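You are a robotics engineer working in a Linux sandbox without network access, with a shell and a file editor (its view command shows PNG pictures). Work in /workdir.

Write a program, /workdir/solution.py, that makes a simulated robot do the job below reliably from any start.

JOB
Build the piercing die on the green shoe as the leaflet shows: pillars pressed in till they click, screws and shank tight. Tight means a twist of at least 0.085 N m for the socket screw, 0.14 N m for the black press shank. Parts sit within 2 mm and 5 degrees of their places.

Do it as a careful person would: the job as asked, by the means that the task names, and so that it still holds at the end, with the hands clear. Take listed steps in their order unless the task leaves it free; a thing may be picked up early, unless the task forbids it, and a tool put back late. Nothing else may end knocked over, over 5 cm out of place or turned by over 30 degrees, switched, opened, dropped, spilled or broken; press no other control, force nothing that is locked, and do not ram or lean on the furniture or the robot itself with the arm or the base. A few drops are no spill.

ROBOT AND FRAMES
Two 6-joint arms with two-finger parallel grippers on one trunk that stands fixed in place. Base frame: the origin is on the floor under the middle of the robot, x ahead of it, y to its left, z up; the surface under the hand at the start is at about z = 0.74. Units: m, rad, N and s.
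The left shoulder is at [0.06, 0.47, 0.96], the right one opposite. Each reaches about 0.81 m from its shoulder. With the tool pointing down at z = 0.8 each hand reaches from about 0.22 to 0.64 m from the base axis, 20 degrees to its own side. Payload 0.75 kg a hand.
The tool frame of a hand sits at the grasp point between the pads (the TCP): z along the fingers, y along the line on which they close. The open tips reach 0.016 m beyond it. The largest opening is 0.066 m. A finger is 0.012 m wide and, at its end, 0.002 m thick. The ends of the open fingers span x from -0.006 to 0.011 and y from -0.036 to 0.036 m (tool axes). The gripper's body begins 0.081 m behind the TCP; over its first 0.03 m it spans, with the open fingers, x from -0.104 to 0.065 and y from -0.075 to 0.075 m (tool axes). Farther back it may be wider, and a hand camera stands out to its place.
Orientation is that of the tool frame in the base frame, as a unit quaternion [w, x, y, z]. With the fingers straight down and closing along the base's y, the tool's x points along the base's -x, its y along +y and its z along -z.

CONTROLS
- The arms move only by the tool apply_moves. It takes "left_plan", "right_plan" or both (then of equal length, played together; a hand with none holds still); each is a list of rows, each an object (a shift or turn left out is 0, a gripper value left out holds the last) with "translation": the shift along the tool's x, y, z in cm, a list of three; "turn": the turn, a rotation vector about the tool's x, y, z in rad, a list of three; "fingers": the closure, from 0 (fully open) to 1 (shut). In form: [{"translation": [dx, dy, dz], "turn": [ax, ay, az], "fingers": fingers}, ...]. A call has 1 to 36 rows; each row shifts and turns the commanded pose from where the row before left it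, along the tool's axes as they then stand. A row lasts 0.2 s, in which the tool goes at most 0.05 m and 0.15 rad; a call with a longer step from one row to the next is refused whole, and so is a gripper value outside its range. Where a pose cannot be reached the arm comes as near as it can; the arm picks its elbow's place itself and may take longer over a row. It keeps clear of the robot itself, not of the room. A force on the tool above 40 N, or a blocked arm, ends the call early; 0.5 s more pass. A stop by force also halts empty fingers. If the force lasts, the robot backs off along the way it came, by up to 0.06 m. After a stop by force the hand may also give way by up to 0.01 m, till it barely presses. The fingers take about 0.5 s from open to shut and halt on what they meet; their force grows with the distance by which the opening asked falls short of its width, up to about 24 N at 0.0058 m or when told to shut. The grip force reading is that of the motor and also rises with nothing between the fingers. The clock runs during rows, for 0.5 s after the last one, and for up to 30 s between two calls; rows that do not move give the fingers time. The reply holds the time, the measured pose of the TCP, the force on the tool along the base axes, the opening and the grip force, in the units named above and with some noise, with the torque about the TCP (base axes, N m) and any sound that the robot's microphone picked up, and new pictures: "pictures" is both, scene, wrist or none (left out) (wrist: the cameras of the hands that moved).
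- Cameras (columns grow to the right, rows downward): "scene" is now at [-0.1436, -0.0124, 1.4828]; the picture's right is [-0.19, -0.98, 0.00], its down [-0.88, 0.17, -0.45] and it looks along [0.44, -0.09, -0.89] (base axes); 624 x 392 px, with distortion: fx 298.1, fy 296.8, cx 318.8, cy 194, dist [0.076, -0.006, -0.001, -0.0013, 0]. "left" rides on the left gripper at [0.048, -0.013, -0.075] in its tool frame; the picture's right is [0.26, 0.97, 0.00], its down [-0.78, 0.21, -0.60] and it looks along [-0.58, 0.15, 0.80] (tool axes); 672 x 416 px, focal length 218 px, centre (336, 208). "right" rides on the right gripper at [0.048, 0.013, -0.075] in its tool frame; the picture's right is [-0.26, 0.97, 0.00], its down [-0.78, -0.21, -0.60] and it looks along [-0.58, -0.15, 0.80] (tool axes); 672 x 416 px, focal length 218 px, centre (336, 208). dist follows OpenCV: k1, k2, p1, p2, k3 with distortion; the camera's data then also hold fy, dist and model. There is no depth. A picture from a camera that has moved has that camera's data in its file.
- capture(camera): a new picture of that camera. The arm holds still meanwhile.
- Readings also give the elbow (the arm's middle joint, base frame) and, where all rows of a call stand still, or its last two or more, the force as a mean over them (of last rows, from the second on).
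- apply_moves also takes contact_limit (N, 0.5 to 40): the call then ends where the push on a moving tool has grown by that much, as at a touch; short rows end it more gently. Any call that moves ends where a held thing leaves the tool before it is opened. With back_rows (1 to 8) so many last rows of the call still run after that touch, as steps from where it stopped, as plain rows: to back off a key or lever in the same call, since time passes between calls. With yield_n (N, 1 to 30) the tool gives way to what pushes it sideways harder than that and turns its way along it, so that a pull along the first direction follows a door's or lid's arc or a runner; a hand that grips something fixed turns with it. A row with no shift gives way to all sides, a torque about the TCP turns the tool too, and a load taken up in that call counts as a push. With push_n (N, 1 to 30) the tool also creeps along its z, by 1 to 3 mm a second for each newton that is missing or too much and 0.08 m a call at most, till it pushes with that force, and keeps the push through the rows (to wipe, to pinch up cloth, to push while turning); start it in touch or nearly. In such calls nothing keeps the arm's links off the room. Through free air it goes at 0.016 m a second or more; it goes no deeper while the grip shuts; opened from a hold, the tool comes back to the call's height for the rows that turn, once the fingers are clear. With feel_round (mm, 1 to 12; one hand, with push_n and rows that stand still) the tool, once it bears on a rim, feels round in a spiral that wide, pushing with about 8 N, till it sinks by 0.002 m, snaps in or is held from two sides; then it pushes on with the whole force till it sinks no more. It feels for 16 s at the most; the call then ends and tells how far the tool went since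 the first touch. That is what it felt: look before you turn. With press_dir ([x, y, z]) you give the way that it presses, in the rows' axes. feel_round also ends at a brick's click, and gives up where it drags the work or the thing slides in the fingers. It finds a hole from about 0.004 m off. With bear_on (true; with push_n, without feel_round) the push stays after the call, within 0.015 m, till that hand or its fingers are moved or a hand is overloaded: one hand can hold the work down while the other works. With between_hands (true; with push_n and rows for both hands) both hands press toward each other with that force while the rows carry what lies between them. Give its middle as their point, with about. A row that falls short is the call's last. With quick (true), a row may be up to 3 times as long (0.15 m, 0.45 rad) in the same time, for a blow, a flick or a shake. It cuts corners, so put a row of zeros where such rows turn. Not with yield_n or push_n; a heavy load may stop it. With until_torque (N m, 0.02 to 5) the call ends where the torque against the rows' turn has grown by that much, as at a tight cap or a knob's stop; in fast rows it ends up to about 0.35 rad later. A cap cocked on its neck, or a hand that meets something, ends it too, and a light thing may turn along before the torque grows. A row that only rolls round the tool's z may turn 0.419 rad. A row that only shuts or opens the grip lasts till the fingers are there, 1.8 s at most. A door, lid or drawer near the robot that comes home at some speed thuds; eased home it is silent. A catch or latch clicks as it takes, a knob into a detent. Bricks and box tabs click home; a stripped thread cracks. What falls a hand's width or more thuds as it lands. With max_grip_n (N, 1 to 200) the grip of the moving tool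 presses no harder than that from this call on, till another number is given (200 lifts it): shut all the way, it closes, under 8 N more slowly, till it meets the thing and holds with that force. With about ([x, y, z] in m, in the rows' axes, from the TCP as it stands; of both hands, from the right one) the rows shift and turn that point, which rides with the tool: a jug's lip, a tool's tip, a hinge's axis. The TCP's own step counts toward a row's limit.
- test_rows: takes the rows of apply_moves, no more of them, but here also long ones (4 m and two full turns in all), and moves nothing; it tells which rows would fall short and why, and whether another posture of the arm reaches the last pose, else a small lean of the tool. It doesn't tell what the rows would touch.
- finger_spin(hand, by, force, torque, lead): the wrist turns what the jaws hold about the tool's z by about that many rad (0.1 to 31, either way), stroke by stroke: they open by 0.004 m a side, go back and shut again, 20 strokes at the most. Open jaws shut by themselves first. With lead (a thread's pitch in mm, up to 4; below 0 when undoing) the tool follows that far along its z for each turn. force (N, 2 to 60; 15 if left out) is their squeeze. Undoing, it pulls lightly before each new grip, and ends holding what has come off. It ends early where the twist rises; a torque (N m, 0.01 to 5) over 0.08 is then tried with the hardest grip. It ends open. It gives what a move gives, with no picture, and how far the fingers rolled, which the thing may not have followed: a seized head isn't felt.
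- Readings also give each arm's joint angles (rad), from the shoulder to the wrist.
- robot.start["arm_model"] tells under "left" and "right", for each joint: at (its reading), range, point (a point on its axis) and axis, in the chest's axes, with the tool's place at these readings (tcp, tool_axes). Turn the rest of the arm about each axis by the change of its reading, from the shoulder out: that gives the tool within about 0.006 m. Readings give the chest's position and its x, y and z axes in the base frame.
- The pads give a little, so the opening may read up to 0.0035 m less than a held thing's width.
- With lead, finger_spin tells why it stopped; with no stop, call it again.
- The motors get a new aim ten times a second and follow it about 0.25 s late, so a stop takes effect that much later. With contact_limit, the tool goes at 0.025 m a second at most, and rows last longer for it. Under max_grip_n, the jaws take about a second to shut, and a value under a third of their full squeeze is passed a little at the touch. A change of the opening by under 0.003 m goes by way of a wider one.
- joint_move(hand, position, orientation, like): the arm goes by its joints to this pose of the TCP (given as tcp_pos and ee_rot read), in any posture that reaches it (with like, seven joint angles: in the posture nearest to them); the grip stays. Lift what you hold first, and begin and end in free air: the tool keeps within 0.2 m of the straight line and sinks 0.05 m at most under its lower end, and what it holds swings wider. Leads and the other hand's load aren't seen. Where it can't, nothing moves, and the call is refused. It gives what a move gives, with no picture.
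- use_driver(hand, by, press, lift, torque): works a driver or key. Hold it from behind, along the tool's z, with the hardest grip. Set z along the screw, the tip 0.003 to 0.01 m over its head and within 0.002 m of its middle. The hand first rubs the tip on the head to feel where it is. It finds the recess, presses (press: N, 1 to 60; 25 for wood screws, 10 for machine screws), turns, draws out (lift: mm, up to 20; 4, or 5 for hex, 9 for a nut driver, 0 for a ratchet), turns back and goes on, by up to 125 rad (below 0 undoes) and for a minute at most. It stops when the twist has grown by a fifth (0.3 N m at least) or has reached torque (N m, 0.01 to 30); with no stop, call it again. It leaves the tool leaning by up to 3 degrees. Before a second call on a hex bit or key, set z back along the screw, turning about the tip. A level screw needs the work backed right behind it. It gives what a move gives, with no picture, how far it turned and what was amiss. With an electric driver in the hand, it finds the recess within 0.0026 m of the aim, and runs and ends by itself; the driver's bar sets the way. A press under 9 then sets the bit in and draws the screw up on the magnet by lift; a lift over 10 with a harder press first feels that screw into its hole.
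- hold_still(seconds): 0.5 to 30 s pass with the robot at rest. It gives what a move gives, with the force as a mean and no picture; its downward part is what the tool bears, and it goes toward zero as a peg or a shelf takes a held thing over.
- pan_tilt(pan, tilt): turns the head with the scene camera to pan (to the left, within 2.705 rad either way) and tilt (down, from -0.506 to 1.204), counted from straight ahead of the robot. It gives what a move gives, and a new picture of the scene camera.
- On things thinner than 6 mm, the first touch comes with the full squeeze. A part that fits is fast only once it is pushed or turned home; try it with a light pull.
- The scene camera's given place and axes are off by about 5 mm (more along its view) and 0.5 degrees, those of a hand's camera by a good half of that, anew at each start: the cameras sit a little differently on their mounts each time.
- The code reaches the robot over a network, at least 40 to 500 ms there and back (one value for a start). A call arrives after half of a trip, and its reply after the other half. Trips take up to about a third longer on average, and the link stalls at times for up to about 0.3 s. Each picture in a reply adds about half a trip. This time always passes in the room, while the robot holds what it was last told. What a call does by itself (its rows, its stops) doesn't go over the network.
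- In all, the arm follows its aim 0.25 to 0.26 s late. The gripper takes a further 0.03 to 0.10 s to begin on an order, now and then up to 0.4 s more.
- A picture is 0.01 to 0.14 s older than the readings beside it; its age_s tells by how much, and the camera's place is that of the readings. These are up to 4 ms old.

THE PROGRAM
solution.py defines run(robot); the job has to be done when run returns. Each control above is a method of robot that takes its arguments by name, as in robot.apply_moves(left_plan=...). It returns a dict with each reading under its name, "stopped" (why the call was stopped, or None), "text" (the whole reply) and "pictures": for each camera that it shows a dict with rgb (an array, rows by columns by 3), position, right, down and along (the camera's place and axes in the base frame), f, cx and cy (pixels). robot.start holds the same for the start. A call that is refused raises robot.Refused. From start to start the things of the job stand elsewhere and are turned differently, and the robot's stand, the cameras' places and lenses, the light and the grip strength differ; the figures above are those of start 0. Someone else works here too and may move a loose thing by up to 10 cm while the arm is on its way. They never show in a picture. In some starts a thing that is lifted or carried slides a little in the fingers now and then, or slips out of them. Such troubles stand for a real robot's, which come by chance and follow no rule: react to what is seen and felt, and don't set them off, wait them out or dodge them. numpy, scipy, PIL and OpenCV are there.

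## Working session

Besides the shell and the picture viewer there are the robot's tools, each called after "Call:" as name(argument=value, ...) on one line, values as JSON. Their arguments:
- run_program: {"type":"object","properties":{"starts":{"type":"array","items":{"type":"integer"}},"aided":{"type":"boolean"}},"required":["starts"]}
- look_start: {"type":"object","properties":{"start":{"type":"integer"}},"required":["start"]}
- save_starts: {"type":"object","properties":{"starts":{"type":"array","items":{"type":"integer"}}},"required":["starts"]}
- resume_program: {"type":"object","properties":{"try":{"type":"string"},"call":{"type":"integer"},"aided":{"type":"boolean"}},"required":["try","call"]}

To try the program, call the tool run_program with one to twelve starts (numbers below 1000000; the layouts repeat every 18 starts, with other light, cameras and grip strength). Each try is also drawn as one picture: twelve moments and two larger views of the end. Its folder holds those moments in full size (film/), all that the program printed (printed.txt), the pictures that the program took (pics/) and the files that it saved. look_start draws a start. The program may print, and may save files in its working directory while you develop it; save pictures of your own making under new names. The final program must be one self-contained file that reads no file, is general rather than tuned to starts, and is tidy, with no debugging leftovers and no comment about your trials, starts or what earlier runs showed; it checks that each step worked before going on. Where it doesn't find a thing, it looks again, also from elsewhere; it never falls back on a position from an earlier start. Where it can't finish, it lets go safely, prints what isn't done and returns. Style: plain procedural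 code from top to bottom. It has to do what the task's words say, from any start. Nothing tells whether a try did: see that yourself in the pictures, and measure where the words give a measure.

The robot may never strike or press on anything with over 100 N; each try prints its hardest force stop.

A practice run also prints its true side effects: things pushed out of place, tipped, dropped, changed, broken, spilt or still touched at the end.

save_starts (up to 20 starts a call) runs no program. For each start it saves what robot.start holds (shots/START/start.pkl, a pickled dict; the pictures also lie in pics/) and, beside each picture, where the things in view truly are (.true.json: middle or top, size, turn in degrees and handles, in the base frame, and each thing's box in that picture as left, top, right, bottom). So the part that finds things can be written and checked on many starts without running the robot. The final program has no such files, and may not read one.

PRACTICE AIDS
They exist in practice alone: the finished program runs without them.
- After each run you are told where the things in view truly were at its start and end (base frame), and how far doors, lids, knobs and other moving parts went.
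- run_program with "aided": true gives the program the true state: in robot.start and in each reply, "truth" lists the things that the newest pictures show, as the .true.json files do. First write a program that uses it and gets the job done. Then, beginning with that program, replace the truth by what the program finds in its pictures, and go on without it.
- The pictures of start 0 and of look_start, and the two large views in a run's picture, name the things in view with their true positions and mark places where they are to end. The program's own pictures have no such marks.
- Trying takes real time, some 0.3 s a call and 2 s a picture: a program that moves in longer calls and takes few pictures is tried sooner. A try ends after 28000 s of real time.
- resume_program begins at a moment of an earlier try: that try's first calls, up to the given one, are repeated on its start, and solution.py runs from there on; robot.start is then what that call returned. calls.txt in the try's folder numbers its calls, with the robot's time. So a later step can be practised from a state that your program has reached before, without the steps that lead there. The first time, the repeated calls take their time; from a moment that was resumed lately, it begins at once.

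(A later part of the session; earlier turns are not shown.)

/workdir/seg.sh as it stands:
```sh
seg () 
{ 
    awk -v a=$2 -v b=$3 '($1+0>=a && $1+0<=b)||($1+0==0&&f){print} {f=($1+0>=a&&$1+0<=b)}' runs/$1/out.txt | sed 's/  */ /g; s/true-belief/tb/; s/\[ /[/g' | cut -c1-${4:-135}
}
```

```bash
cd /workdir && . seg.sh; seg 035_start105 179 232 150; seg 035_start90 643 690 150
```

```text
 179 595 found stripper [413. 53. 759.] tilt 32 tb [-3. 2.9 0.2] z[0.74, 0.778] tilt 31 yaw -92.0
 179 595 pick_up stripper left c15.8 lean 30
 182 624 fit stripper s0.81 n253 [0.7 0.3 -0.2 -0. -0. -0.3] tb [-3.7 2.6 0.4] z[0.74, 0.778] tilt 31 yaw -92.0
 183 626 = settle 2.5
 187 632 draw_out left [411.1 53.5 754.4]
 188 633 = move [-93.5 58.2 33.5] tilt 31.4 F[11. -8. -14.] tz0.27 o55.5
 189 634 held stripper 0.80 [0. 0.4 0.2 0.5 0. 0.1] tb [-3.6 2. 0.7] z[0.762, 0.799] tilt 30 yaw -93.0
 189 634 set_down left [0. 0. 33.] True
 192 641 held stripper 0.82 [-0.1 0. -0.1 0.5 -0. -0.1] tb [-2.4 2.8 -0.2] z[0.802, 0.813] tilt 1 yaw -91.0
 192 641 fit die s1.00 n41 [4.7 -0.1 0.1] tb [-7.7 2.2 11. ] z
 192 641 feed left [356.7 -38.2 773. ] 10.5
 194 644 = trim [0.5 1. 48. ] tilt 0.5 F[-8. 12. -1.] tz-0.18 o55.5
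 195 645 = dip 7.5 [1.2 1.7 44.2] tilt 0.5 F[-11. 13. 1.] tz0.20 o55.5
 196 650 = stir 2.0 2.5 [3. -0. 44.] tilt 0.2 F[-2. 1. 2.] tz0.07 o55.5
 197 651 = dip 4.0 [3. -0.1 44.1] tilt 0.1 F[-8. 9. 4.] tz0.14 o55.5
 198 657 = stir 3.0 2.5 [1.3 2.5 44.1] tilt 0.7 F[-5. 8. 5.] tz0.17 o55.5
 199 658 = dip 4.0 [1.9 2.9 44. ] tilt 0.8 F[-4. 6. 5.] tz-0.15 o55.5
 199 658 = feed 11.0
 199 658 draw_out left [356.7 -38.2 773. ]
 200 660 = move [2.3 4.3 61.3] tilt 1.0 F[-1. 0. -14.] tz0.19 o55.5
 203 664 held stripper 0.81 [-0.1 -0.1 0.2 -0.2 -0.6 -0.4] tb [-2.4 2. -0.4] z[0.802, 0.814] tilt 1 yaw -92.0
 203 664 fit die s1.00 n35 [4.5 -0.1 -0.4] tb [-12.2 2.4 11. 
 203 664 feed left [361.2 -38.4 773. ] 10.5
 206 668 = trim [1.2 1.2 47.4] tilt 0.2 F[-3. 4. -0.] tz-0.07 o55.5
 207 669 = dip 6.9 [0.5 0. 43.1] tilt 0.3 F[-2. 4. -0.] tz-0.08 o55.5
 208 674 = stir 2.0 2.5 [-0.7 0.2 40.7] tilt 0.5 F[-9. 11. -1.] tz0.16 o55.5
 209 675 = dip 4.0 [-0.7 0.2 39.9] tilt 0.6 F[-11. 14. 1.] tz0.06 o55.5
 210 681 = stir 3.0 2.5 [0.4 0.5 38.4] tilt 0.5 F[-1. 2. -0.] tz-0.01 o55.5
 211 682 = move [2.8 1.6 37.6] tilt 0.4 F[-2. 2. 4.] tz-0.21 o55.5
 212 689 = stir 4.0 7.0 [5.8 2.2 37.4] tilt 0.9 F[-6. 6. 2.] tz0.23 o55.5
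 213 690 = move [5.3 1.7 37.4] tilt 0.8 F[-2. 0. 3.] tz0.24 o55.5
 215 699 = stir 5.0 8.5 [7.7 1.7 36.9] tilt 1.4 F[3. -4. 8.] tz-0.24 o55.9
 216 700 = move [7.5 1.6 36.9] tilt 1.2 F[2. -6. 4.] tz0.29 o55.9
 216 700 = feed 3.9
 216 700 draw_out left [361.2 -38.4 773. ]
 217 702 = move [8.4 2.8 62.1] tilt 1.6 F[0. -0. -14.] tz0.18 o55.9
 220 706 held stripper 0.83 [0. -0.4 1.1 -0.3 -3.1 -0.2] tb [-2.2 2.6 -0.5] z[0.801, 0.818] tilt 3 yaw -92.0
 220 706 fit die s0.95 n17 [4.9 -0.2 -0.3] tb [-17.1 2.5 11. 
 220 706 feed left [366.1 -38.5 773. ] 10.5
 223 711 = trim [0.8 1.2 46.2] tilt 0.8 F[-10. 14. -2.] tz0.10 o55.9
 224 712 = dip 5.7 [0.1 0.4 41.7] tilt 0.8 F[-10. 12. 1.] tz0.10 o55.9
 225 716 = stir 2.0 2.5 [-0.2 -0.1 38. ] tilt 0.9 F[-6. 6. -0.] tz0.22 o55.9
 226 718 = move [0.5 0. 38. ] tilt 0.7 F[-9. 12. 9.] tz-0.17 o55.9
 227 724 = stir 3.0 5.5 [1.5 1.4 37.7] tilt 0.7 F[1. 2. 8.] tz-0.13 o55.9
 228 725 = move [3.3 2.8 37.7] tilt 0.7 F[5. -1. 9.] tz-0.24 o55.9
 229 732 = stir 4.0 7.0 [7.1 1. 37.4] tilt 0.7 F[2. -2. 8.] tz-0.15 o55.9
 230 733 = move [6.7 1.2 37.2] tilt 0.7 F[2. -7. 4.] tz0.16 o55.9
 232 742 = stir 5.0 8.5 [7.8 3.7 36.6] tilt 0.7 F[6. -5. 11.] tz-0.20 o55.9
 643 1898 found punch plate [293. -243. 770.] tilt 12 tb [6.6 -0.3 0.2] z[0.758, 0.782] tilt 15 yaw -83.0
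 643 1898 pick_up punch plate right c8.3 lean -10
 646 1927 fit punch plate s0.90 n284 [0.5 -1.4 1.4 -0.1 0.2 0.1] tb [6.2 1. -1.2] z[0.758, 0.782] tilt 15 yaw -83.0
 646 1927 = settle 2.4
 650 1934 draw_out right [294.9 -243.8 766.3]
 651 1937 = move [246.6 -42. 45.6] tilt 12.7 F[1. 2. -17.] tz0.15 o41.7
 652 1938 held punch plate 0.84 [0.5 -0.1 -0.2 -1.3 0.1 -0.2] tb [5.1 0.2 -1.6] z[0.777, 0.802] tilt 15 yaw -83.0
 652 1938 set_down right [0. 0. 72.] True
 656 1952 held punch plate 0.86 [-0.1 -0.3 -0.4 -0.2 -0. -0.1] tb [5.9 -1.8 -0.9] z[0.875, 0.887] tilt 1 yaw 87.0
 656 1952 fit die s0.99 n43 [-7.4 0.4 -0.3] tb [12.1 -0.4 11. ] z
 656 1952 feed right [340.9 1.4 812. ] 43.0
 658 1956 = trim [0.2 -0.1 116. ] tilt 0.2 F[-2. -6. -0.] tz-0.02 o41.7
 659 1958 = dip 4.0 [0.8 -0.8 115.9] tilt 0.4 F[-8. -11. -2.] tz0.04 o41.6
 660 1963 = stir 2.0 2.5 [-0.9 0.1 115.2] tilt 0.1 F[2. 4. 6.] tz-0.01 o41.6
 661 1964 = dip 4.0 [-0.8 0.1 115.2] tilt 0.1 F[-4. -5. 3.] tz0.00 o41.6
 662 1970 = stir 3.0 2.5 [0.3 3.2 114.1] tilt 0.9 F[-5. -8. -0.] tz0.18 o41.6
 663 1972 = dip 4.0 [0.1 3.6 113.6] tilt 1.0 F[-0. -2. 4.] tz0.11 o41.6
 663 1972 = feed 41.6
 663 1972 draw_out right [340.9 1.4 812. ]
 664 1974 = move [2.7 1.9 128.6] tilt 1.0 F[1. -0. -16.] tz0.02 o41.6
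 667 1978 held punch plate 0.86 [0.2 0.4 0.1 1. 1.1 1. ] tb [5.9 -1.7 -0.8] z[0.873, 0.889] tilt 2 yaw 88.0
 667 1978 fit die s0.95 n43 [-7.4 0.4 0.5] tb [19.5 -0.8 11. ] z
 667 1978 feed right [333.5 1.8 812. ] 43.0
 670 1983 = trim [-1.4 0.5 119.9] tilt 0.8 F[-1. -2. -2.] tz0.01 o41.6
 671 1984 = dip 7.9 [-0.4 1. 115.4] tilt 0.4 F[-7. -13. -2.] tz0.00 o41.6
 672 1989 = stir 2.0 2.5 [-2.4 -0.3 115.4] tilt 0.3 F[2. 6. 2.] tz-0.04 o41.6
 673 1991 = dip 4.0 [-2.4 -0.3 115.3] tilt 0.3 F[-7. -12. -1.] tz-0.02 o41.6
 674 1997 = stir 3.0 2.5 [0.1 0.6 115.2] tilt 0.5 F[2. 1. 6.] tz0.13 o41.6
 675 1998 = dip 4.0 [0. 0.5 115.2] tilt 0.5 F[-7. -10. 2.] tz-0.03 o41.6
 675 1998 = feed 43.2
 675 1998 draw_out right [333.5 1.8 812. ]
 676 2000 = move [0.9 1. 130.2] tilt 0.8 F[-2. -0. -14.] tz0.04 o41.6
 679 2005 held punch plate 0.85 [0.1 0.2 -0. 0.6 0.3 -0.5] tb [5.8 -1.4 -0.4] z[0.875, 0.887] tilt 1 yaw 87.0
 679 2005 fit die s0.84 n35 [-1.9 0.1 -0.2] tb [21.4 -0.9 11. ] z
 679 2005 feed right [331.6 1.9 812. ] 43.0
 682 2010 = trim [-0.4 1.2 117.4] tilt 0.1 F[-0. 0. -2.] tz0.02 o41.6
 683 2011 = dip 5.4 [-0.6 0.8 115.6] tilt 0.1 F[-1. -2. 4.] tz-0.06 o41.6
 684 2016 = stir 2.0 2.5 [-0.9 0.5 115.6] tilt 0.2 F[1. 3. 5.] tz0.02 o41.6
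 685 2018 = dip 4.0 [-1. 0.6 115.6] tilt 0.2 F[2. 4. 7.] tz-0.06 o41.6
 686 2024 = stir 3.0 2.5 [-1.4 0.8 115.2] tilt 0.2 F[-7. -8. -1.] tz0.05 o41.6
 687 2025 = dip 4.0 [-0.5 0.6 115.5] tilt 0.5 F[-6. -8. 1.] tz0.04 o41.6
 687 2025 = feed 43.5
 687 2025 draw_out right [331.6 1.9 812. ]
 688 2027 = move [-0.8 2.7 130.8] tilt 0.8 F[-1. 1. -15.] tz0.05 o41.6
```

```bash
cd /workdir && python - <<'E'
import glob,re,numpy as np
R=[]
for f in sorted(glob.glob('runs/03[45]_start*/out.txt')):
    held=''
    for l in open(f):
        m=re.search(r' held (\D*) ',l)
        if m: held=m.group(1)
        m=re.search(r'fit die ((?:s[\d.]+ n\d+ )+)\[(.*?)\]',l)
        if m:
            t=m.group(1).split(); d=np.array(m.group(2).split(),float); R.append((int(t[-1][1:]),float(t[-2][1:]),np.hypot(*d[:2]),len(t)//2,f[5:17],l[:4],held))
n=np.array([r[0] for r in R]); d=np.array([r[2] for r in R])
for a,b in((0,30),(30,60),(60,90),(90,120),(120,160),(160,220),(220,999)):
    k=(n>=a)&(n<b); print(a,b,k.sum(),np.round(np.percentile(d[k],[50,90,100]),1) if k.any() else '')
for r in R:
    if r[0]<110 and r[4] not in('035_start90/','035_start105'): print(r)
E
```

```text
0 30 2 [5.2 5.4 5.5]
30 60 78 [ 0.6  4.6 10. ]
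60 90 7 [0.5 0.8 0.8]
90 120 2 [0. 0. 0.]
120 160 2 [0.4 0.4 0.4]
160 220 40 [0.5 0.9 1.2]
220 999 530 [0.5 1.5 5.9]
(40, 0.91, np.float64(0.806225774829855), 1, '034_start0/o', ' 140', 'die plate')
(42, 0.92, np.float64(0.2), 1, '034_start0/o', ' 162', 'stripper')
(54, 0.98, np.float64(0.1), 1, '034_start0/o', ' 452', 'punch plate')
(70, 0.96, np.float64(0.2), 1, '034_start0/o', ' 621', 'blue plate')
(45, 0.93, np.float64(0.8544003745317531), 1, '034_start12/', '  87', 'die plate')
(48, 0.93, np.float64(0.31622776601683794), 1, '034_start12/', ' 109', 'stripper')
(63, 0.96, np.float64(0.5), 1, '034_start12/', ' 435', 'punch plate')
(34, 0.96, np.float64(0.4), 1, '034_start12/', ' 569', 'blue plate')
(42, 0.87, np.float64(0.223606797749979), 1, '034_start2/o', ' 126', 'die plate')
(44, 0.93, np.float64(0.447213595499958), 1, '034_start2/o', ' 151', 'stripper')
(72, 0.91, np.float64(0.8), 1, '034_start2/o', ' 453', 'punch plate')
(74, 0.96, np.float64(0.7), 1, '034_start2/o', ' 585', 'blue plate')
(41, 0.93, np.float64(1.1704699910719627), 1, '034_start55/', ' 115', 'die plate')
(42, 0.93, np.float64(0.31622776601683794), 1, '034_start55/', ' 136', 'stripper')
(36, 0.97, np.float64(0.806225774829855), 1, '034_start55/', ' 415', 'punch plate')
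(44, 0.86, np.float64(1.4422205101855956), 1, '034_start70/', ' 135', 'die plate')
(45, 0.77, np.float64(0.5099019513592785), 1, '034_start70/', ' 169', 'stripper')
(34, 0.97, np.float64(0.6), 1, '034_start70/', ' 493', 'punch plate')
(64, 0.75, np.float64(0.8), 1, '034_start70/', ' 679', 'blue plate')
(40, 0.96, np.float64(0.6), 1, '034_start77/', '  92', 'die plate')
(44, 0.95, np.float64(0.7810249675906654), 1, '034_start77/', ' 156', 'stripper')
(56, 0.9, np.float64(0.7810249675906654), 1, '034_start78/', ' 120', 'die plate')
(57, 0.87, np.float64(0.1414213562373095), 1, '034_start78/', ' 140', 'stripper')
(37, 0.96, np.float64(0.3605551275463989), 1, '034_start78/', ' 425', 'punch plate')
(36, 0.96, np.float64(0.6), 1, '034_start78/', ' 565', 'blue plate')
(44, 0.95, np.float64(1.044030650891055), 1, '034_start79/', '  85', 'die plate')
(40, 0.96, np.float64(0.5099019513592785), 1, '034_start79/', ' 108', 'stripper')
(42, 0.92, np.float64(0.8246211251235321), 1, '034_start81/', ' 108', 'die plate')
(41, 0.91, np.float64(0.4), 1, '034_start81/', ' 131', 'stripper')
(42, 0.91, np.float64(0.9219544457292888), 1, '034_start82/', ' 154', 'die plate')
(45, 0.94, np.float64(0.41231056256176607), 1, '034_start82/', ' 175', 'stripper')
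(38, 0.98, np.float64(0.5385164807134504), 1, '034_start85/', '  82', 'die plate')
(38, 0.93, np.float64(0.9), 1, '035_start100', ' 316', 'die plate')
(38, 0.93, np.float64(0.7280109889280518), 1, '035_start100', ' 378', 'stripper')
(42, 0.86, np.float64(5.303772242470448), 1, '035_start100', ' 706', 'punch plate')
(32, 0.99, np.float64(0.9055385138137417), 1, '035_start100', ' 718', 'punch plate')
(39, 0.92, np.float64(0.9055385138137417), 1, '035_start101', ' 112', 'die plate')
(48, 0.93, np.float64(0.6), 1, '035_start101', ' 179', 'stripper')
(58, 0.96, np.float64(0.7211102550927978), 1, '035_start104', ' 192', 'die plate')
(50, 0.95, np.float64(1.004987562112089), 1, '035_start104', ' 262', 'stripper')
(38, 0.96, np.float64(0.5), 1, '035_start104', ' 702', 'punch plate')
(37, 0.98, np.float64(0.9), 1, '035_start107', ' 190', 'die plate')
(41, 0.85, np.float64(1.503329637837291), 1, '035_start107', ' 256', 'stripper')
(44, 0.85, np.float64(0.1), 1, '035_start107', ' 272', 'stripper')
(33, 0.88, np.float64(0.6082762530298219), 1, '035_start107', ' 735', 'punch plate')
(34, 0.89, np.float64(0.0), 1, '035_start107', '1072', 'blue plate')
(53, 0.92, np.float64(0.3605551275463989), 1, '035_start91/', ' 154', 'die plate')
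(43, 0.91, np.float64(0.7280109889280518), 1, '035_start91/', ' 216', 'stripper')
(37, 0.88, np.float64(0.7071067811865475), 1, '035_start91/', ' 544', 'punch plate')
(35, 0.96, np.float64(0.4), 1, '035_start91/', ' 719', 'blue plate')
(42, 0.95, np.float64(0.6324555320336759), 1, '035_start93/', ' 148', 'die plate')
(39, 0.96, np.float64(0.5385164807134504), 1, '035_start93/', ' 212', 'stripper')
(42, 0.97, np.float64(0.1), 1, '035_start93/', ' 559', 'punch plate')
(38, 0.99, np.float64(0.3605551275463989), 1, '035_start93/', ' 743', 'blue plate')
(45, 0.96, np.float64(0.7810249675906654), 1, '035_start96/', ' 149', 'die plate')
(39, 0.96, np.float64(0.9055385138137417), 1, '035_start96/', ' 218', 'stripper')
(36, 0.95, np.float64(0.4), 1, '035_start96/', ' 696', 'punch plate')
(33, 0.95, np.float64(0.1), 1, '035_start96/', ' 881', 'blue plate')
(38, 0.9, np.float64(0.3605551275463989), 1, '035_start97/', ' 163', 'die plate')
(37, 0.95, np.float64(0.58309518948453), 1, '035_start97/', ' 238', 'stripper')
(39, 0.96, np.float64(0.6), 1, '035_start97/', ' 604', 'punch plate')
(39, 0.96, np.float64(0.1), 1, '035_start97/', ' 824', 'blue plate')
(63, 0.95, np.float64(0.3605551275463989), 1, '035_start97/', ' 862', 'blue plate')
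(43, 0.93, np.float64(0.7071067811865475), 1, '035_start99/', ' 168', 'die plate')
(33, 1.0, np.float64(6.4), 1, '035_start99/', ' 232', 'stripper')
(24, 1.0, np.float64(5.5), 1, '035_start99/', ' 245', 'stripper')
(41, 0.81, np.float64(4.5), 1, '035_start99/', ' 264', 'stripper')
(93, 0.34, np.float64(0.0), 2, '035_start99/', ' 345', 'stripper')
(32, 0.98, np.float64(6.81175454637056), 1, '035_start99/', ' 362', 'stripper')
(45, 0.94, np.float64(8.0156097709407), 1, '035_start99/', ' 379', 'stripper')
(45, 0.13, np.float64(0.0), 2, '035_start99/', ' 391', 'stripper')
(103, 0.54, np.float64(0.0), 2, '035_start99/', ' 403', 'stripper')
(71, 0.22, np.float64(0.0), 2, '035_start99/', ' 414', 'stripper')
```

```bash
cd /workdir && . seg.sh; seg 035_start94 120 175 150
```

```text
 120 437 found die plate [408. 23. 765.] tilt 16 tb [-3.3 -3.2 -0.1] z[0.74, 0.791] tilt 16 yaw 25.0
 120 437 pick_up die plate right c2.3 lean 20
 123 468 fit die plate s0.97 n241 [0.3 1.4 -1. 0.1 -0.4 -0.1] tb [-3.6 -4.6 0.9] z[0.74, 0.791] tilt 16 yaw 25.0
 125 471 = settle 1.7
 129 478 draw_out right [407.1 24.6 758.8]
 130 480 = move [-93.2 52.5 23.8] tilt 16.4 F[12. 17. -20.] tz0.01 o55.4
 131 481 # apply_moves stopped in row 3 (right hand): the force on the tool passed its limit at 40 N (the readings are from after the []
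 131 481 = stir 1.0 -5.0 [-93. 53.6 24.5] tilt 16.3 F[-5. -9. -2.] tz-0.01 o55.4
 132 483 = move [-91.7 50.9 20.2] tilt 16.7 F[13. 21. -15.] tz0.07 o55.4
 133 485 = stir 1.0 -5.0 [-89.5 50.8 20.4] tilt 16.6 F[5. 8. -9.] tz0.03 o55.4
 134 487 = move [-91.5 50.8 23. ] tilt 16.7 F[-3. -4. -13.] tz0.00 o55.4
 135 489 = stir 1.0 -5.0 [-91.2 51.7 24.1] tilt 16.4 F[-2. -0. -10.] tz0.03 o55.4
 136 491 = move [-92.8 51.3 24.9] tilt 16.5 F[4. 6. -11.] tz0.02 o55.4
 137 493 = stir 1.0 -5.0 [-95.1 52.1 26. ] tilt 16.3 F[11. 16. -11.] tz0.03 o55.4
 138 495 = move [-92.9 51.2 24.6] tilt 16.4 F[10. 14. -13.] tz-0.04 o55.4
 139 497 = stir 1.0 -5.0 [-94.4 53.4 23.8] tilt 15.7 F[16. 24. -11.] tz0.01 o55.4
 140 499 = move [-93.2 52.5 28.5] tilt 16.3 F[1. 2. -12.] tz0.09 o55.4
 141 500 = move [-94.1 53. 28.7] tilt 16.1 F[17. 24. -12.] tz0.02 o55.4
 142 503 = stir 1.0 -5.0 [-96.3 54. 28.1] tilt 15.7 F[12. 18. -9.] tz0.01 o55.4
 143 504 = move [-94.4 53.9 28.6] tilt 15.7 F[2. 3. -11.] tz0.00 o55.4
 144 506 = stir 1.0 -5.0 [-96.7 55.3 29.9] tilt 15.4 F[15. 22. -10.] tz-0.02 o55.4
 145 508 held die plate 0.89 [0.7 -1. -0.6 -0.3 -0.3 0.1] tb [-3.6 -4.5 1.5] z[0.751, 0.8] tilt 16 yaw 25.0
 145 508 set_down right [0. 0. 22.] True
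 146 510 # apply_moves stopped in row 7 (right hand): the force on the tool passed its limit at 40 N (the readings are from after the []
 148 513 # apply_moves stopped in row 6 (right hand): the force on the tool passed its limit at 40 N (the readings are from after the []
 150 517 # apply_moves stopped in row 6 (right hand): the force on the tool passed its limit at 40 N (the readings are from after the []
the way of the right arm is blocked
 151 518 set_down right [540. -530.2 740. ] False
 152 520 # apply_moves stopped in row 6 (right hand): the force on the tool passed its limit at 40 N (the readings are from after the []
 154 523 # apply_moves stopped in row 5 (right hand): the force on the tool passed its limit at 40 N (the readings are from after the []
 156 526 # apply_moves stopped in row 3 (right hand): the force on the tool passed its limit at 40 N (the readings are from after the []
the way of the right arm is blocked
 157 527 set_down right [540. -530.2 740. ] False
 158 529 # apply_moves stopped in row 4 (right hand): the force on the tool passed its limit at 40 N (the readings are from after the []
 160 532 # apply_moves stopped in row 4 (right hand): the force on the tool passed its limit at 40 N (the readings are from after the []
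 162 535 # apply_moves stopped in row 3 (right hand): the force on the tool passed its limit at 40 N (the readings are from after the []
the way of the right arm is blocked
 163 536 set_down right [540. -530.2 740. ] False
 164 538 # apply_moves stopped in row 3 (right hand): the force on the tool passed its limit at 40 N (the readings are from after the []
 166 540 # apply_moves stopped in row 4 (right hand): the force on the tool passed its limit at 40 N (the readings are from after the []
 168 544 # apply_moves stopped in row 5 (right hand): the force on the tool passed its limit at 40 N (the readings are from after the []
the way of the right arm is blocked
 169 545 set_down right [540. -530.2 740. ] False
 170 546 # apply_moves stopped in row 3 (right hand): the force on the tool passed its limit at 40 N (the readings are from after the []
 174 557 held die plate 0.91 [0. 0.1 -0.1 -0.1 -0. -0. ] tb [-6.4 -4.5 -4.1] z[0.756, 0.769] tilt 1 yaw 45.0
 174 557 feed right [540. -530.2 740. ] 0.0
```

```bash
cd /workdir; ls; wc -l src/*; cat solution.py; cat stub.py
```

```text
__pycache__
an1.py
an2.py
an3.py
an4.py
an5.py
an6.py
band.py
build.py
cal.pkl
cl.py
core.py
crop.py
dev.py
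e1.py
e2.py
ed.py
ev.sh
fd.py
harness.py
kin0.py
lay.py
lost.py
lv.py
mont.py
pics
plan18.py
runs
seg.sh
shots
show.py
sl.py
sl2.py
sm.py
solution.py
src
start0
stub.py
t1.py
t10.py
t11.py
t12.py
t13.py
t14.py
t15.py
t16.py
t17.py
t18.py
t19.py
t2.py
t20.py
t21.py
t22.py
t23.py
t24.py
t25.py
t26.py
t27.py
t28.py
t29.py
t3.py
t30.py
t31.py
t32.py
t33.py
t34.py
t35.py
t36.py
t37.py
t38.py
t39.py
t4.py
t5.py
t6.py
t7.py
t8.py
t9.py
tq.py
v
vis0.py
vis1.py
vw.py
xl.py
xlib.py
   86 src/a_head.py
  187 src/b_arm.py
  102 src/c_parts.py
  257 src/d_see.py
  386 src/e_map.py
  178 src/f_plan.py
  174 src/g_hands.py
  227 src/h_carry.py
  296 src/i_job.py
 1893 total
import sys; sys.path.insert(0,'/workdir')
import harness
def run(robot): harness.go(robot,names=('die plate','stripper','punch plate','blue plate'))
import sys; sys.path.insert(0,'/workdir')
import harness
def run(robot): harness.go(robot)
```

```bash
cd /workdir; cat src/a_head.py src/b_arm.py
```

```text
"""Build the piercing die on the green shoe, in the order of its leaflet."""
import re

import cv2
import numpy as np
from scipy.spatial.transform import Rotation

cv2.setNumThreads(1)
MM = 1e-3
DEG = np.pi / 180
TABLE = 0.74
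HANDS = ("left", "right")
SIDE = {"left": 1, "right": -1}

link = {}       # the robot
arms = {}       # per hand: readings, servo lag, calibration and the part it holds
things = {}     # everything found on the table, by name


class Trouble(Exception):
    """A step did not work."""


class Missing(Trouble):
    """A part is not where the map has it."""


# ---------------------------------------------------------------- poses

def pose(position=(0, 0, 0), turn=(0, 0, 0)):
    """A 4x4 pose from a position and a rotation vector."""
    T = np.eye(4)
    T[:3, :3] = cv2.Rodrigues(np.array(turn, float))[0]
    T[:3, 3] = position
    return T


def turn_of(R):
    """The rotation vector of a pose or rotation matrix, exact for small turns."""
    axis = np.array([R[2, 1] - R[1, 2], R[0, 2] - R[2, 0], R[1, 0] - R[0, 1]]) / 2
    sine = np.linalg.norm(axis)
    return axis * np.arctan2(sine, (np.trace(R[:3, :3]) - 1) / 2) / max(sine, 1e-12)


def twist(T):
    return np.r_[T[:3, 3], turn_of(T)]


def nudge(d):
    return pose(d[:3], d[3:])


def inv(T):
    out = np.eye(4)
    out[:3, :3] = T[:3, :3].T
    out[:3, 3] = -T[:3, :3].T @ T[:3, 3]
    return out


def carry(T, points):
    return np.asarray(points) @ T[:3, :3].T + T[:3, 3]


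def about_z(angle, position=(0, 0, 0)):
    c, s = np.cos(angle), np.sin(angle)
    return np.array([[c, -s, 0, position[0]], [s, c, 0, position[1]], [0, 0, 1, position[2]], [0, 0, 0, 1.0]])


def about_y(angle, position=(0, 0, 0)):
    c, s = np.cos(angle), np.sin(angle)
    return np.array([[c, 0, s, position[0]], [0, 1, 0, position[1]], [-s, 0, c, position[2]], [0, 0, 0, 1.0]])


def raised(T, height):
    return about_z(0, (0, 0, height)) @ T


def heading(T):
    return np.arctan2(T[1, 0], T[0, 0])


def tool_pose(position, yaw, lean):
    """Fingers down, leaning toward the direction yaw; with a lean above 0 the camera is underneath."""
    return about_z(yaw, position) @ about_y(np.pi - lean)


# ---------------------------------------------------------------- the arms

SHOULDER = {hand: np.array([0.06, 0.47 * SIDE[hand], 0.96]) for hand in HANDS}
UPPER_ARM = np.array([0.05955, 0, 0.3])
FOREARM, HAND_LENGTH = 0.3, 0.1997
REACH = 0.589
JOINT_LOW = np.array([-2.9, -1.7, 0.1, -2.2, 0.18, -2.99])
JOINT_HIGH = np.array([2.9, 1.215, 3.0, 2.2, 2.1, 2.99])
PACE = np.array([0.075, 0.05, 0.06, 0.13, 0.13, 0.14])
OPEN = 0.066


def forward(hand, q):
    """The tool's pose at joint angles q, and its Jacobian."""
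    s = -SIDE[hand]
    base = about_z(s * q[0], SHOULDER[hand])
    upper = base @ about_y(q[1])
    fore = upper @ about_y(q[2], UPPER_ARM)
    roll = fore @ about_z(s * q[3], (0, 0, FOREARM))
    bend = roll @ about_y(q[4])
    tool = bend @ about_z(s * q[5], (0, 0, HAND_LENGTH))
    axes = np.array([s * base[:3, 2], upper[:3, 1], fore[:3, 1], s * roll[:3, 2], bend[:3, 1], s * tool[:3, 2]])
    levers = tool[:3, 3] - np.array([link[:3, 3] for link in (base, upper, fore, roll, bend, tool)])
    return tool, np.vstack([np.cross(axes, levers).T, axes.T])


def wrist_of(hand, T):
    return T[:3, 3] - HAND_LENGTH * T[:3, 2] - SHOULDER[hand]


def bearing(hand, point):
    return np.arctan2(point[1] - SHOULDER[hand][1], point[0] - SHOULDER[hand][0])


def inverse(hand, T):
    """The joint readings at which the tool truly is at T, or as near as the arm reaches."""
    s, wrist = -SIDE[hand], wrist_of(hand, T)
    upper, kink = np.linalg.norm(UPPER_ARM), np.arctan2(UPPER_ARM[0], UPPER_ARM[2])
    far = min(np.linalg.norm(wrist), REACH + 0.004)
    elbow = np.arccos(np.clip((far ** 2 - upper ** 2 - FOREARM ** 2) / (2 * upper * FOREARM), -1, 1))
    swing = np.arctan2(wrist[1], wrist[0])
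    lift = (np.arctan2(np.hypot(*wrist[:2]), wrist[2]) - kink
            - np.arctan2(FOREARM * np.sin(elbow), upper + FOREARM * np.cos(elbow)))
    M = (about_z(swing) @ about_y(lift + elbow + kink))[:3, :3].T @ T[:3, :3]
    return np.array([s * swing, lift, elbow + kink, s * np.arctan2(M[1, 2], M[0, 2]),
                     np.arccos(np.clip(M[2, 2], -1, 1)), s * np.arctan2(M[2, 1], -M[2, 0])]) - arms[hand]["offset"]


def strain(hand, T):
    """How awkward a pose is for an arm; infinite where it cannot take it."""
    far = np.linalg.norm(wrist_of(hand, T))
    if far > REACH:
        return np.inf
    q = inverse(hand, T)
    if (q < JOINT_LOW).any() or (q > JOINT_HIGH).any():
        return np.inf
    beyond = np.maximum([(far - 0.55) / 0.03, (q[1] - 1.1) / 0.08, (0.7 - q[4]) / 0.25], 0)
    return beyond @ beyond + 0.3 * (q[3] / min(q[4], 1)) ** 2 + 0.1 * q[5] ** 2


def tool_now(hand):
    return forward(hand, arms[hand]["q"] + arms[hand]["offset"])[0]


def take_readings(reply):
    """Keep a reply's readings; the fine TCP reading sharpens the coarse joint angles."""
    for hand in HANDS:
        q = np.delete(reply[hand + "_joint angles"], 2)
        T, J = forward(hand, q)
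        J = J[:3]
        q += J.T @ np.linalg.solve(J @ J.T + 0.004 * np.eye(3), reply[hand + "_tcp_pos"] - T[:3, 3])
        arms[hand].update(q=q, opening=reply[hand + "_opening"])
        if arms[hand]["held"]:
            things[arms[hand]["held"]]["T"] = tool_now(hand) @ arms[hand]["grip"]


def friction_band(hand, q):
    """Middle and half width of the band by which each joint trails its command."""
    T = forward(hand, q)[0]
    weight = 2.3 * np.sin(q[1] + 0.2) + 11.4 * np.hypot(*wrist_of(hand, T)[:2])
    held = arms[hand]["held"]
    load = things[held]["mass"] * 9.81 * np.hypot(*(T[:2, 3] - SHOULDER[hand][:2])) if held else 0.0
    middle = np.array([0, -3.6 * weight - 5.2 * load, -3.0 - 2.3 * load, 0, -1.0, 0])
    half = np.array([2.8, 9.5 + 1.5 * weight + 2.0 * load, 7.0, 2.8, 3.8, 3.2])
    return middle * 1e-3, half * 1e-3


def rows_between(A, B):
    step = twist(inv(A) @ B)
    if abs(step[:5]).max() < 1e-6 and abs(step[5]) < 0.419:
        return [{"turn": [0, 0, float(step[5])]}]
    count = int(max(np.linalg.norm(step[:3]) / 0.048, np.linalg.norm(step[3:]) / 0.145)) + 1
    shifts = [pose(turn=-step[3:] * k / count)[:3, :3] @ step[:3] * 100 / count for k in range(count)]
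    return [{"translation": shift.tolist(), "turn": (step[3:] / count).tolist()} for shift in shifts]


def commands_for(hand, path, relax, rub):
    """Joint commands that lead each joint by its friction band, so that the readings follow the path."""
    arm = arms[hand]
    middle, half = friction_band(hand, arm["q"])
    lead = np.clip((arm["lag"] - middle) / half, -1, 1)
    last, run, commands = arm["q"].copy(), np.zeros(6), []
    for q in path:
        step = np.where(abs(q - last) > 0.0006, q - last, 0)
        run = np.where(step * run < 0, step, run + step)
        lead = np.where(step != 0, np.sign(step), lead)
        last += step
        middle, half = friction_band(hand, q)
        commands.append(q + middle + lead * half + np.sign(step) * rub * np.array([0, 0, 0, 8, 5, 10]) * 1e-3)
    if relax:
        commands += [commands[-1], path[-1] + middle]
    return commands, run, middle + (not relax) * lead * half


def follow(paths, relax=False, touching=False, rub=0.0, fingers=None, **options):
    """Move one or both arms along paths of joint readings. Returns the last reply."""
    plans, ends = {}, {}
    for hand, path in paths.items():
        commands, run, lag = commands_for(hand, path, relax, rub)
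        poses = [forward(hand, q)[0] for q in [arms[hand]["q"] + arms[hand]["lag"]] + commands]
        plans[hand] = [row for A, B in zip(poses, poses[1:]) for row in rows_between(A, B)]
        ends[hand] = commands[-1], run, lag
        if fingers is not None:
            plans[hand].insert(0, {"fingers": float(np.clip(1 - fingers / OPEN, 0, 1))})
    count = max(len(plan) for plan in plans.values())
    before = {hand: arms[hand]["q"] + arms[hand]["lag"] for hand in HANDS}
    for first in range(0, count, 36):
        rows = {hand + "_plan": (plan + [{}] * count)[first:min(first + 36, count)] for hand, plan in plans.items()}
        reply = link["robot"].apply_moves(**rows, **options)
        reply["cut"] = bool(reply["stopped"]) or "out of reach" in reply["text"]
        if reply["cut"]:
            break
    take_readings(reply)
    for hand, arm in arms.items():
        heard = re.findall(r"\b(snap|click|pop)", reply["text"])
        if heard and arm["held"] and kind_of(arm["held"]) == "pillar":
            things[arm["held"]]["clicked"] = heard[-1] != "pop"
        if hand not in paths:
            arm["lag"] = before[hand] - arm["q"]
        elif reply["cut"]:
            arm["lag"] = friction_band(hand, arm["q"])[0]
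        else:
            command, run, lag = ends[hand]
            arm["lag"] = command - arm["q"]
            if not touching:
                arm["lag"] += np.clip(abs(run) / 0.05, 0, 0.8) * np.clip(lag - arm["lag"], -0.015, 0.015)
    for arm in arms.values():
        if arm["held"] and arm["opening"] < 0.003:
            name, arm["held"] = arm["held"], None
            raise Missing(name + " slipped out of the fingers")
    return reply


def paced(postures, pace=1.0):
    """Rows along a line of postures that start and end gently, so that no joint falls behind the others."""
    way = np.r_[0, np.cumsum((abs(np.diff(postures, axis=0)) / PACE).max(1) + 1e-9)] / pace
    count = max(1, int(np.ceil(way[-1] + 3 if way[-1] > 4 else 4 * np.sqrt(way[-1]) - 1)))
    steps = np.minimum(np.minimum(np.arange(count) + 1, count - np.arange(count)), 4)
    at = np.cumsum(steps) / steps.sum() * way[-1]
    return list(np.transpose([np.interp(at, way, joint) for joint in np.transpose(postures)]))


def straight(hand, A, B, pace=1.0):
    """Joint readings along the straight line from tool pose A to tool pose B."""
    d = twist(inv(A) @ B)
    return paced([inverse(hand, A @ nudge(d * share)) for share in np.linspace(0, 1, 9)], pace)


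def move(hand, T, pace=0.6, **options):
    return follow({hand: straight(hand, tool_now(hand), T, pace)}, **options)


def reset_command(hand, T):
    """Go to T by the joints, after which the arm's command is known exactly. Returns whether the robot did so."""
    q = inverse(hand, T)
    q += friction_band(hand, q)[0]
    command = forward(hand, q)[0]
    x, y, z, w = Rotation.from_matrix(command[:3, :3]).as_quat()
    try:
        take_readings(link["robot"].joint_move(hand=hand, position=command[:3, 3].tolist(), orientation=[w, x, y, z],
                                               like=np.insert(q, 2, 0).tolist()))
    except link["robot"].Refused:
        return False
    arms[hand]["lag"] = q - arms[hand]["q"]
    return True
```

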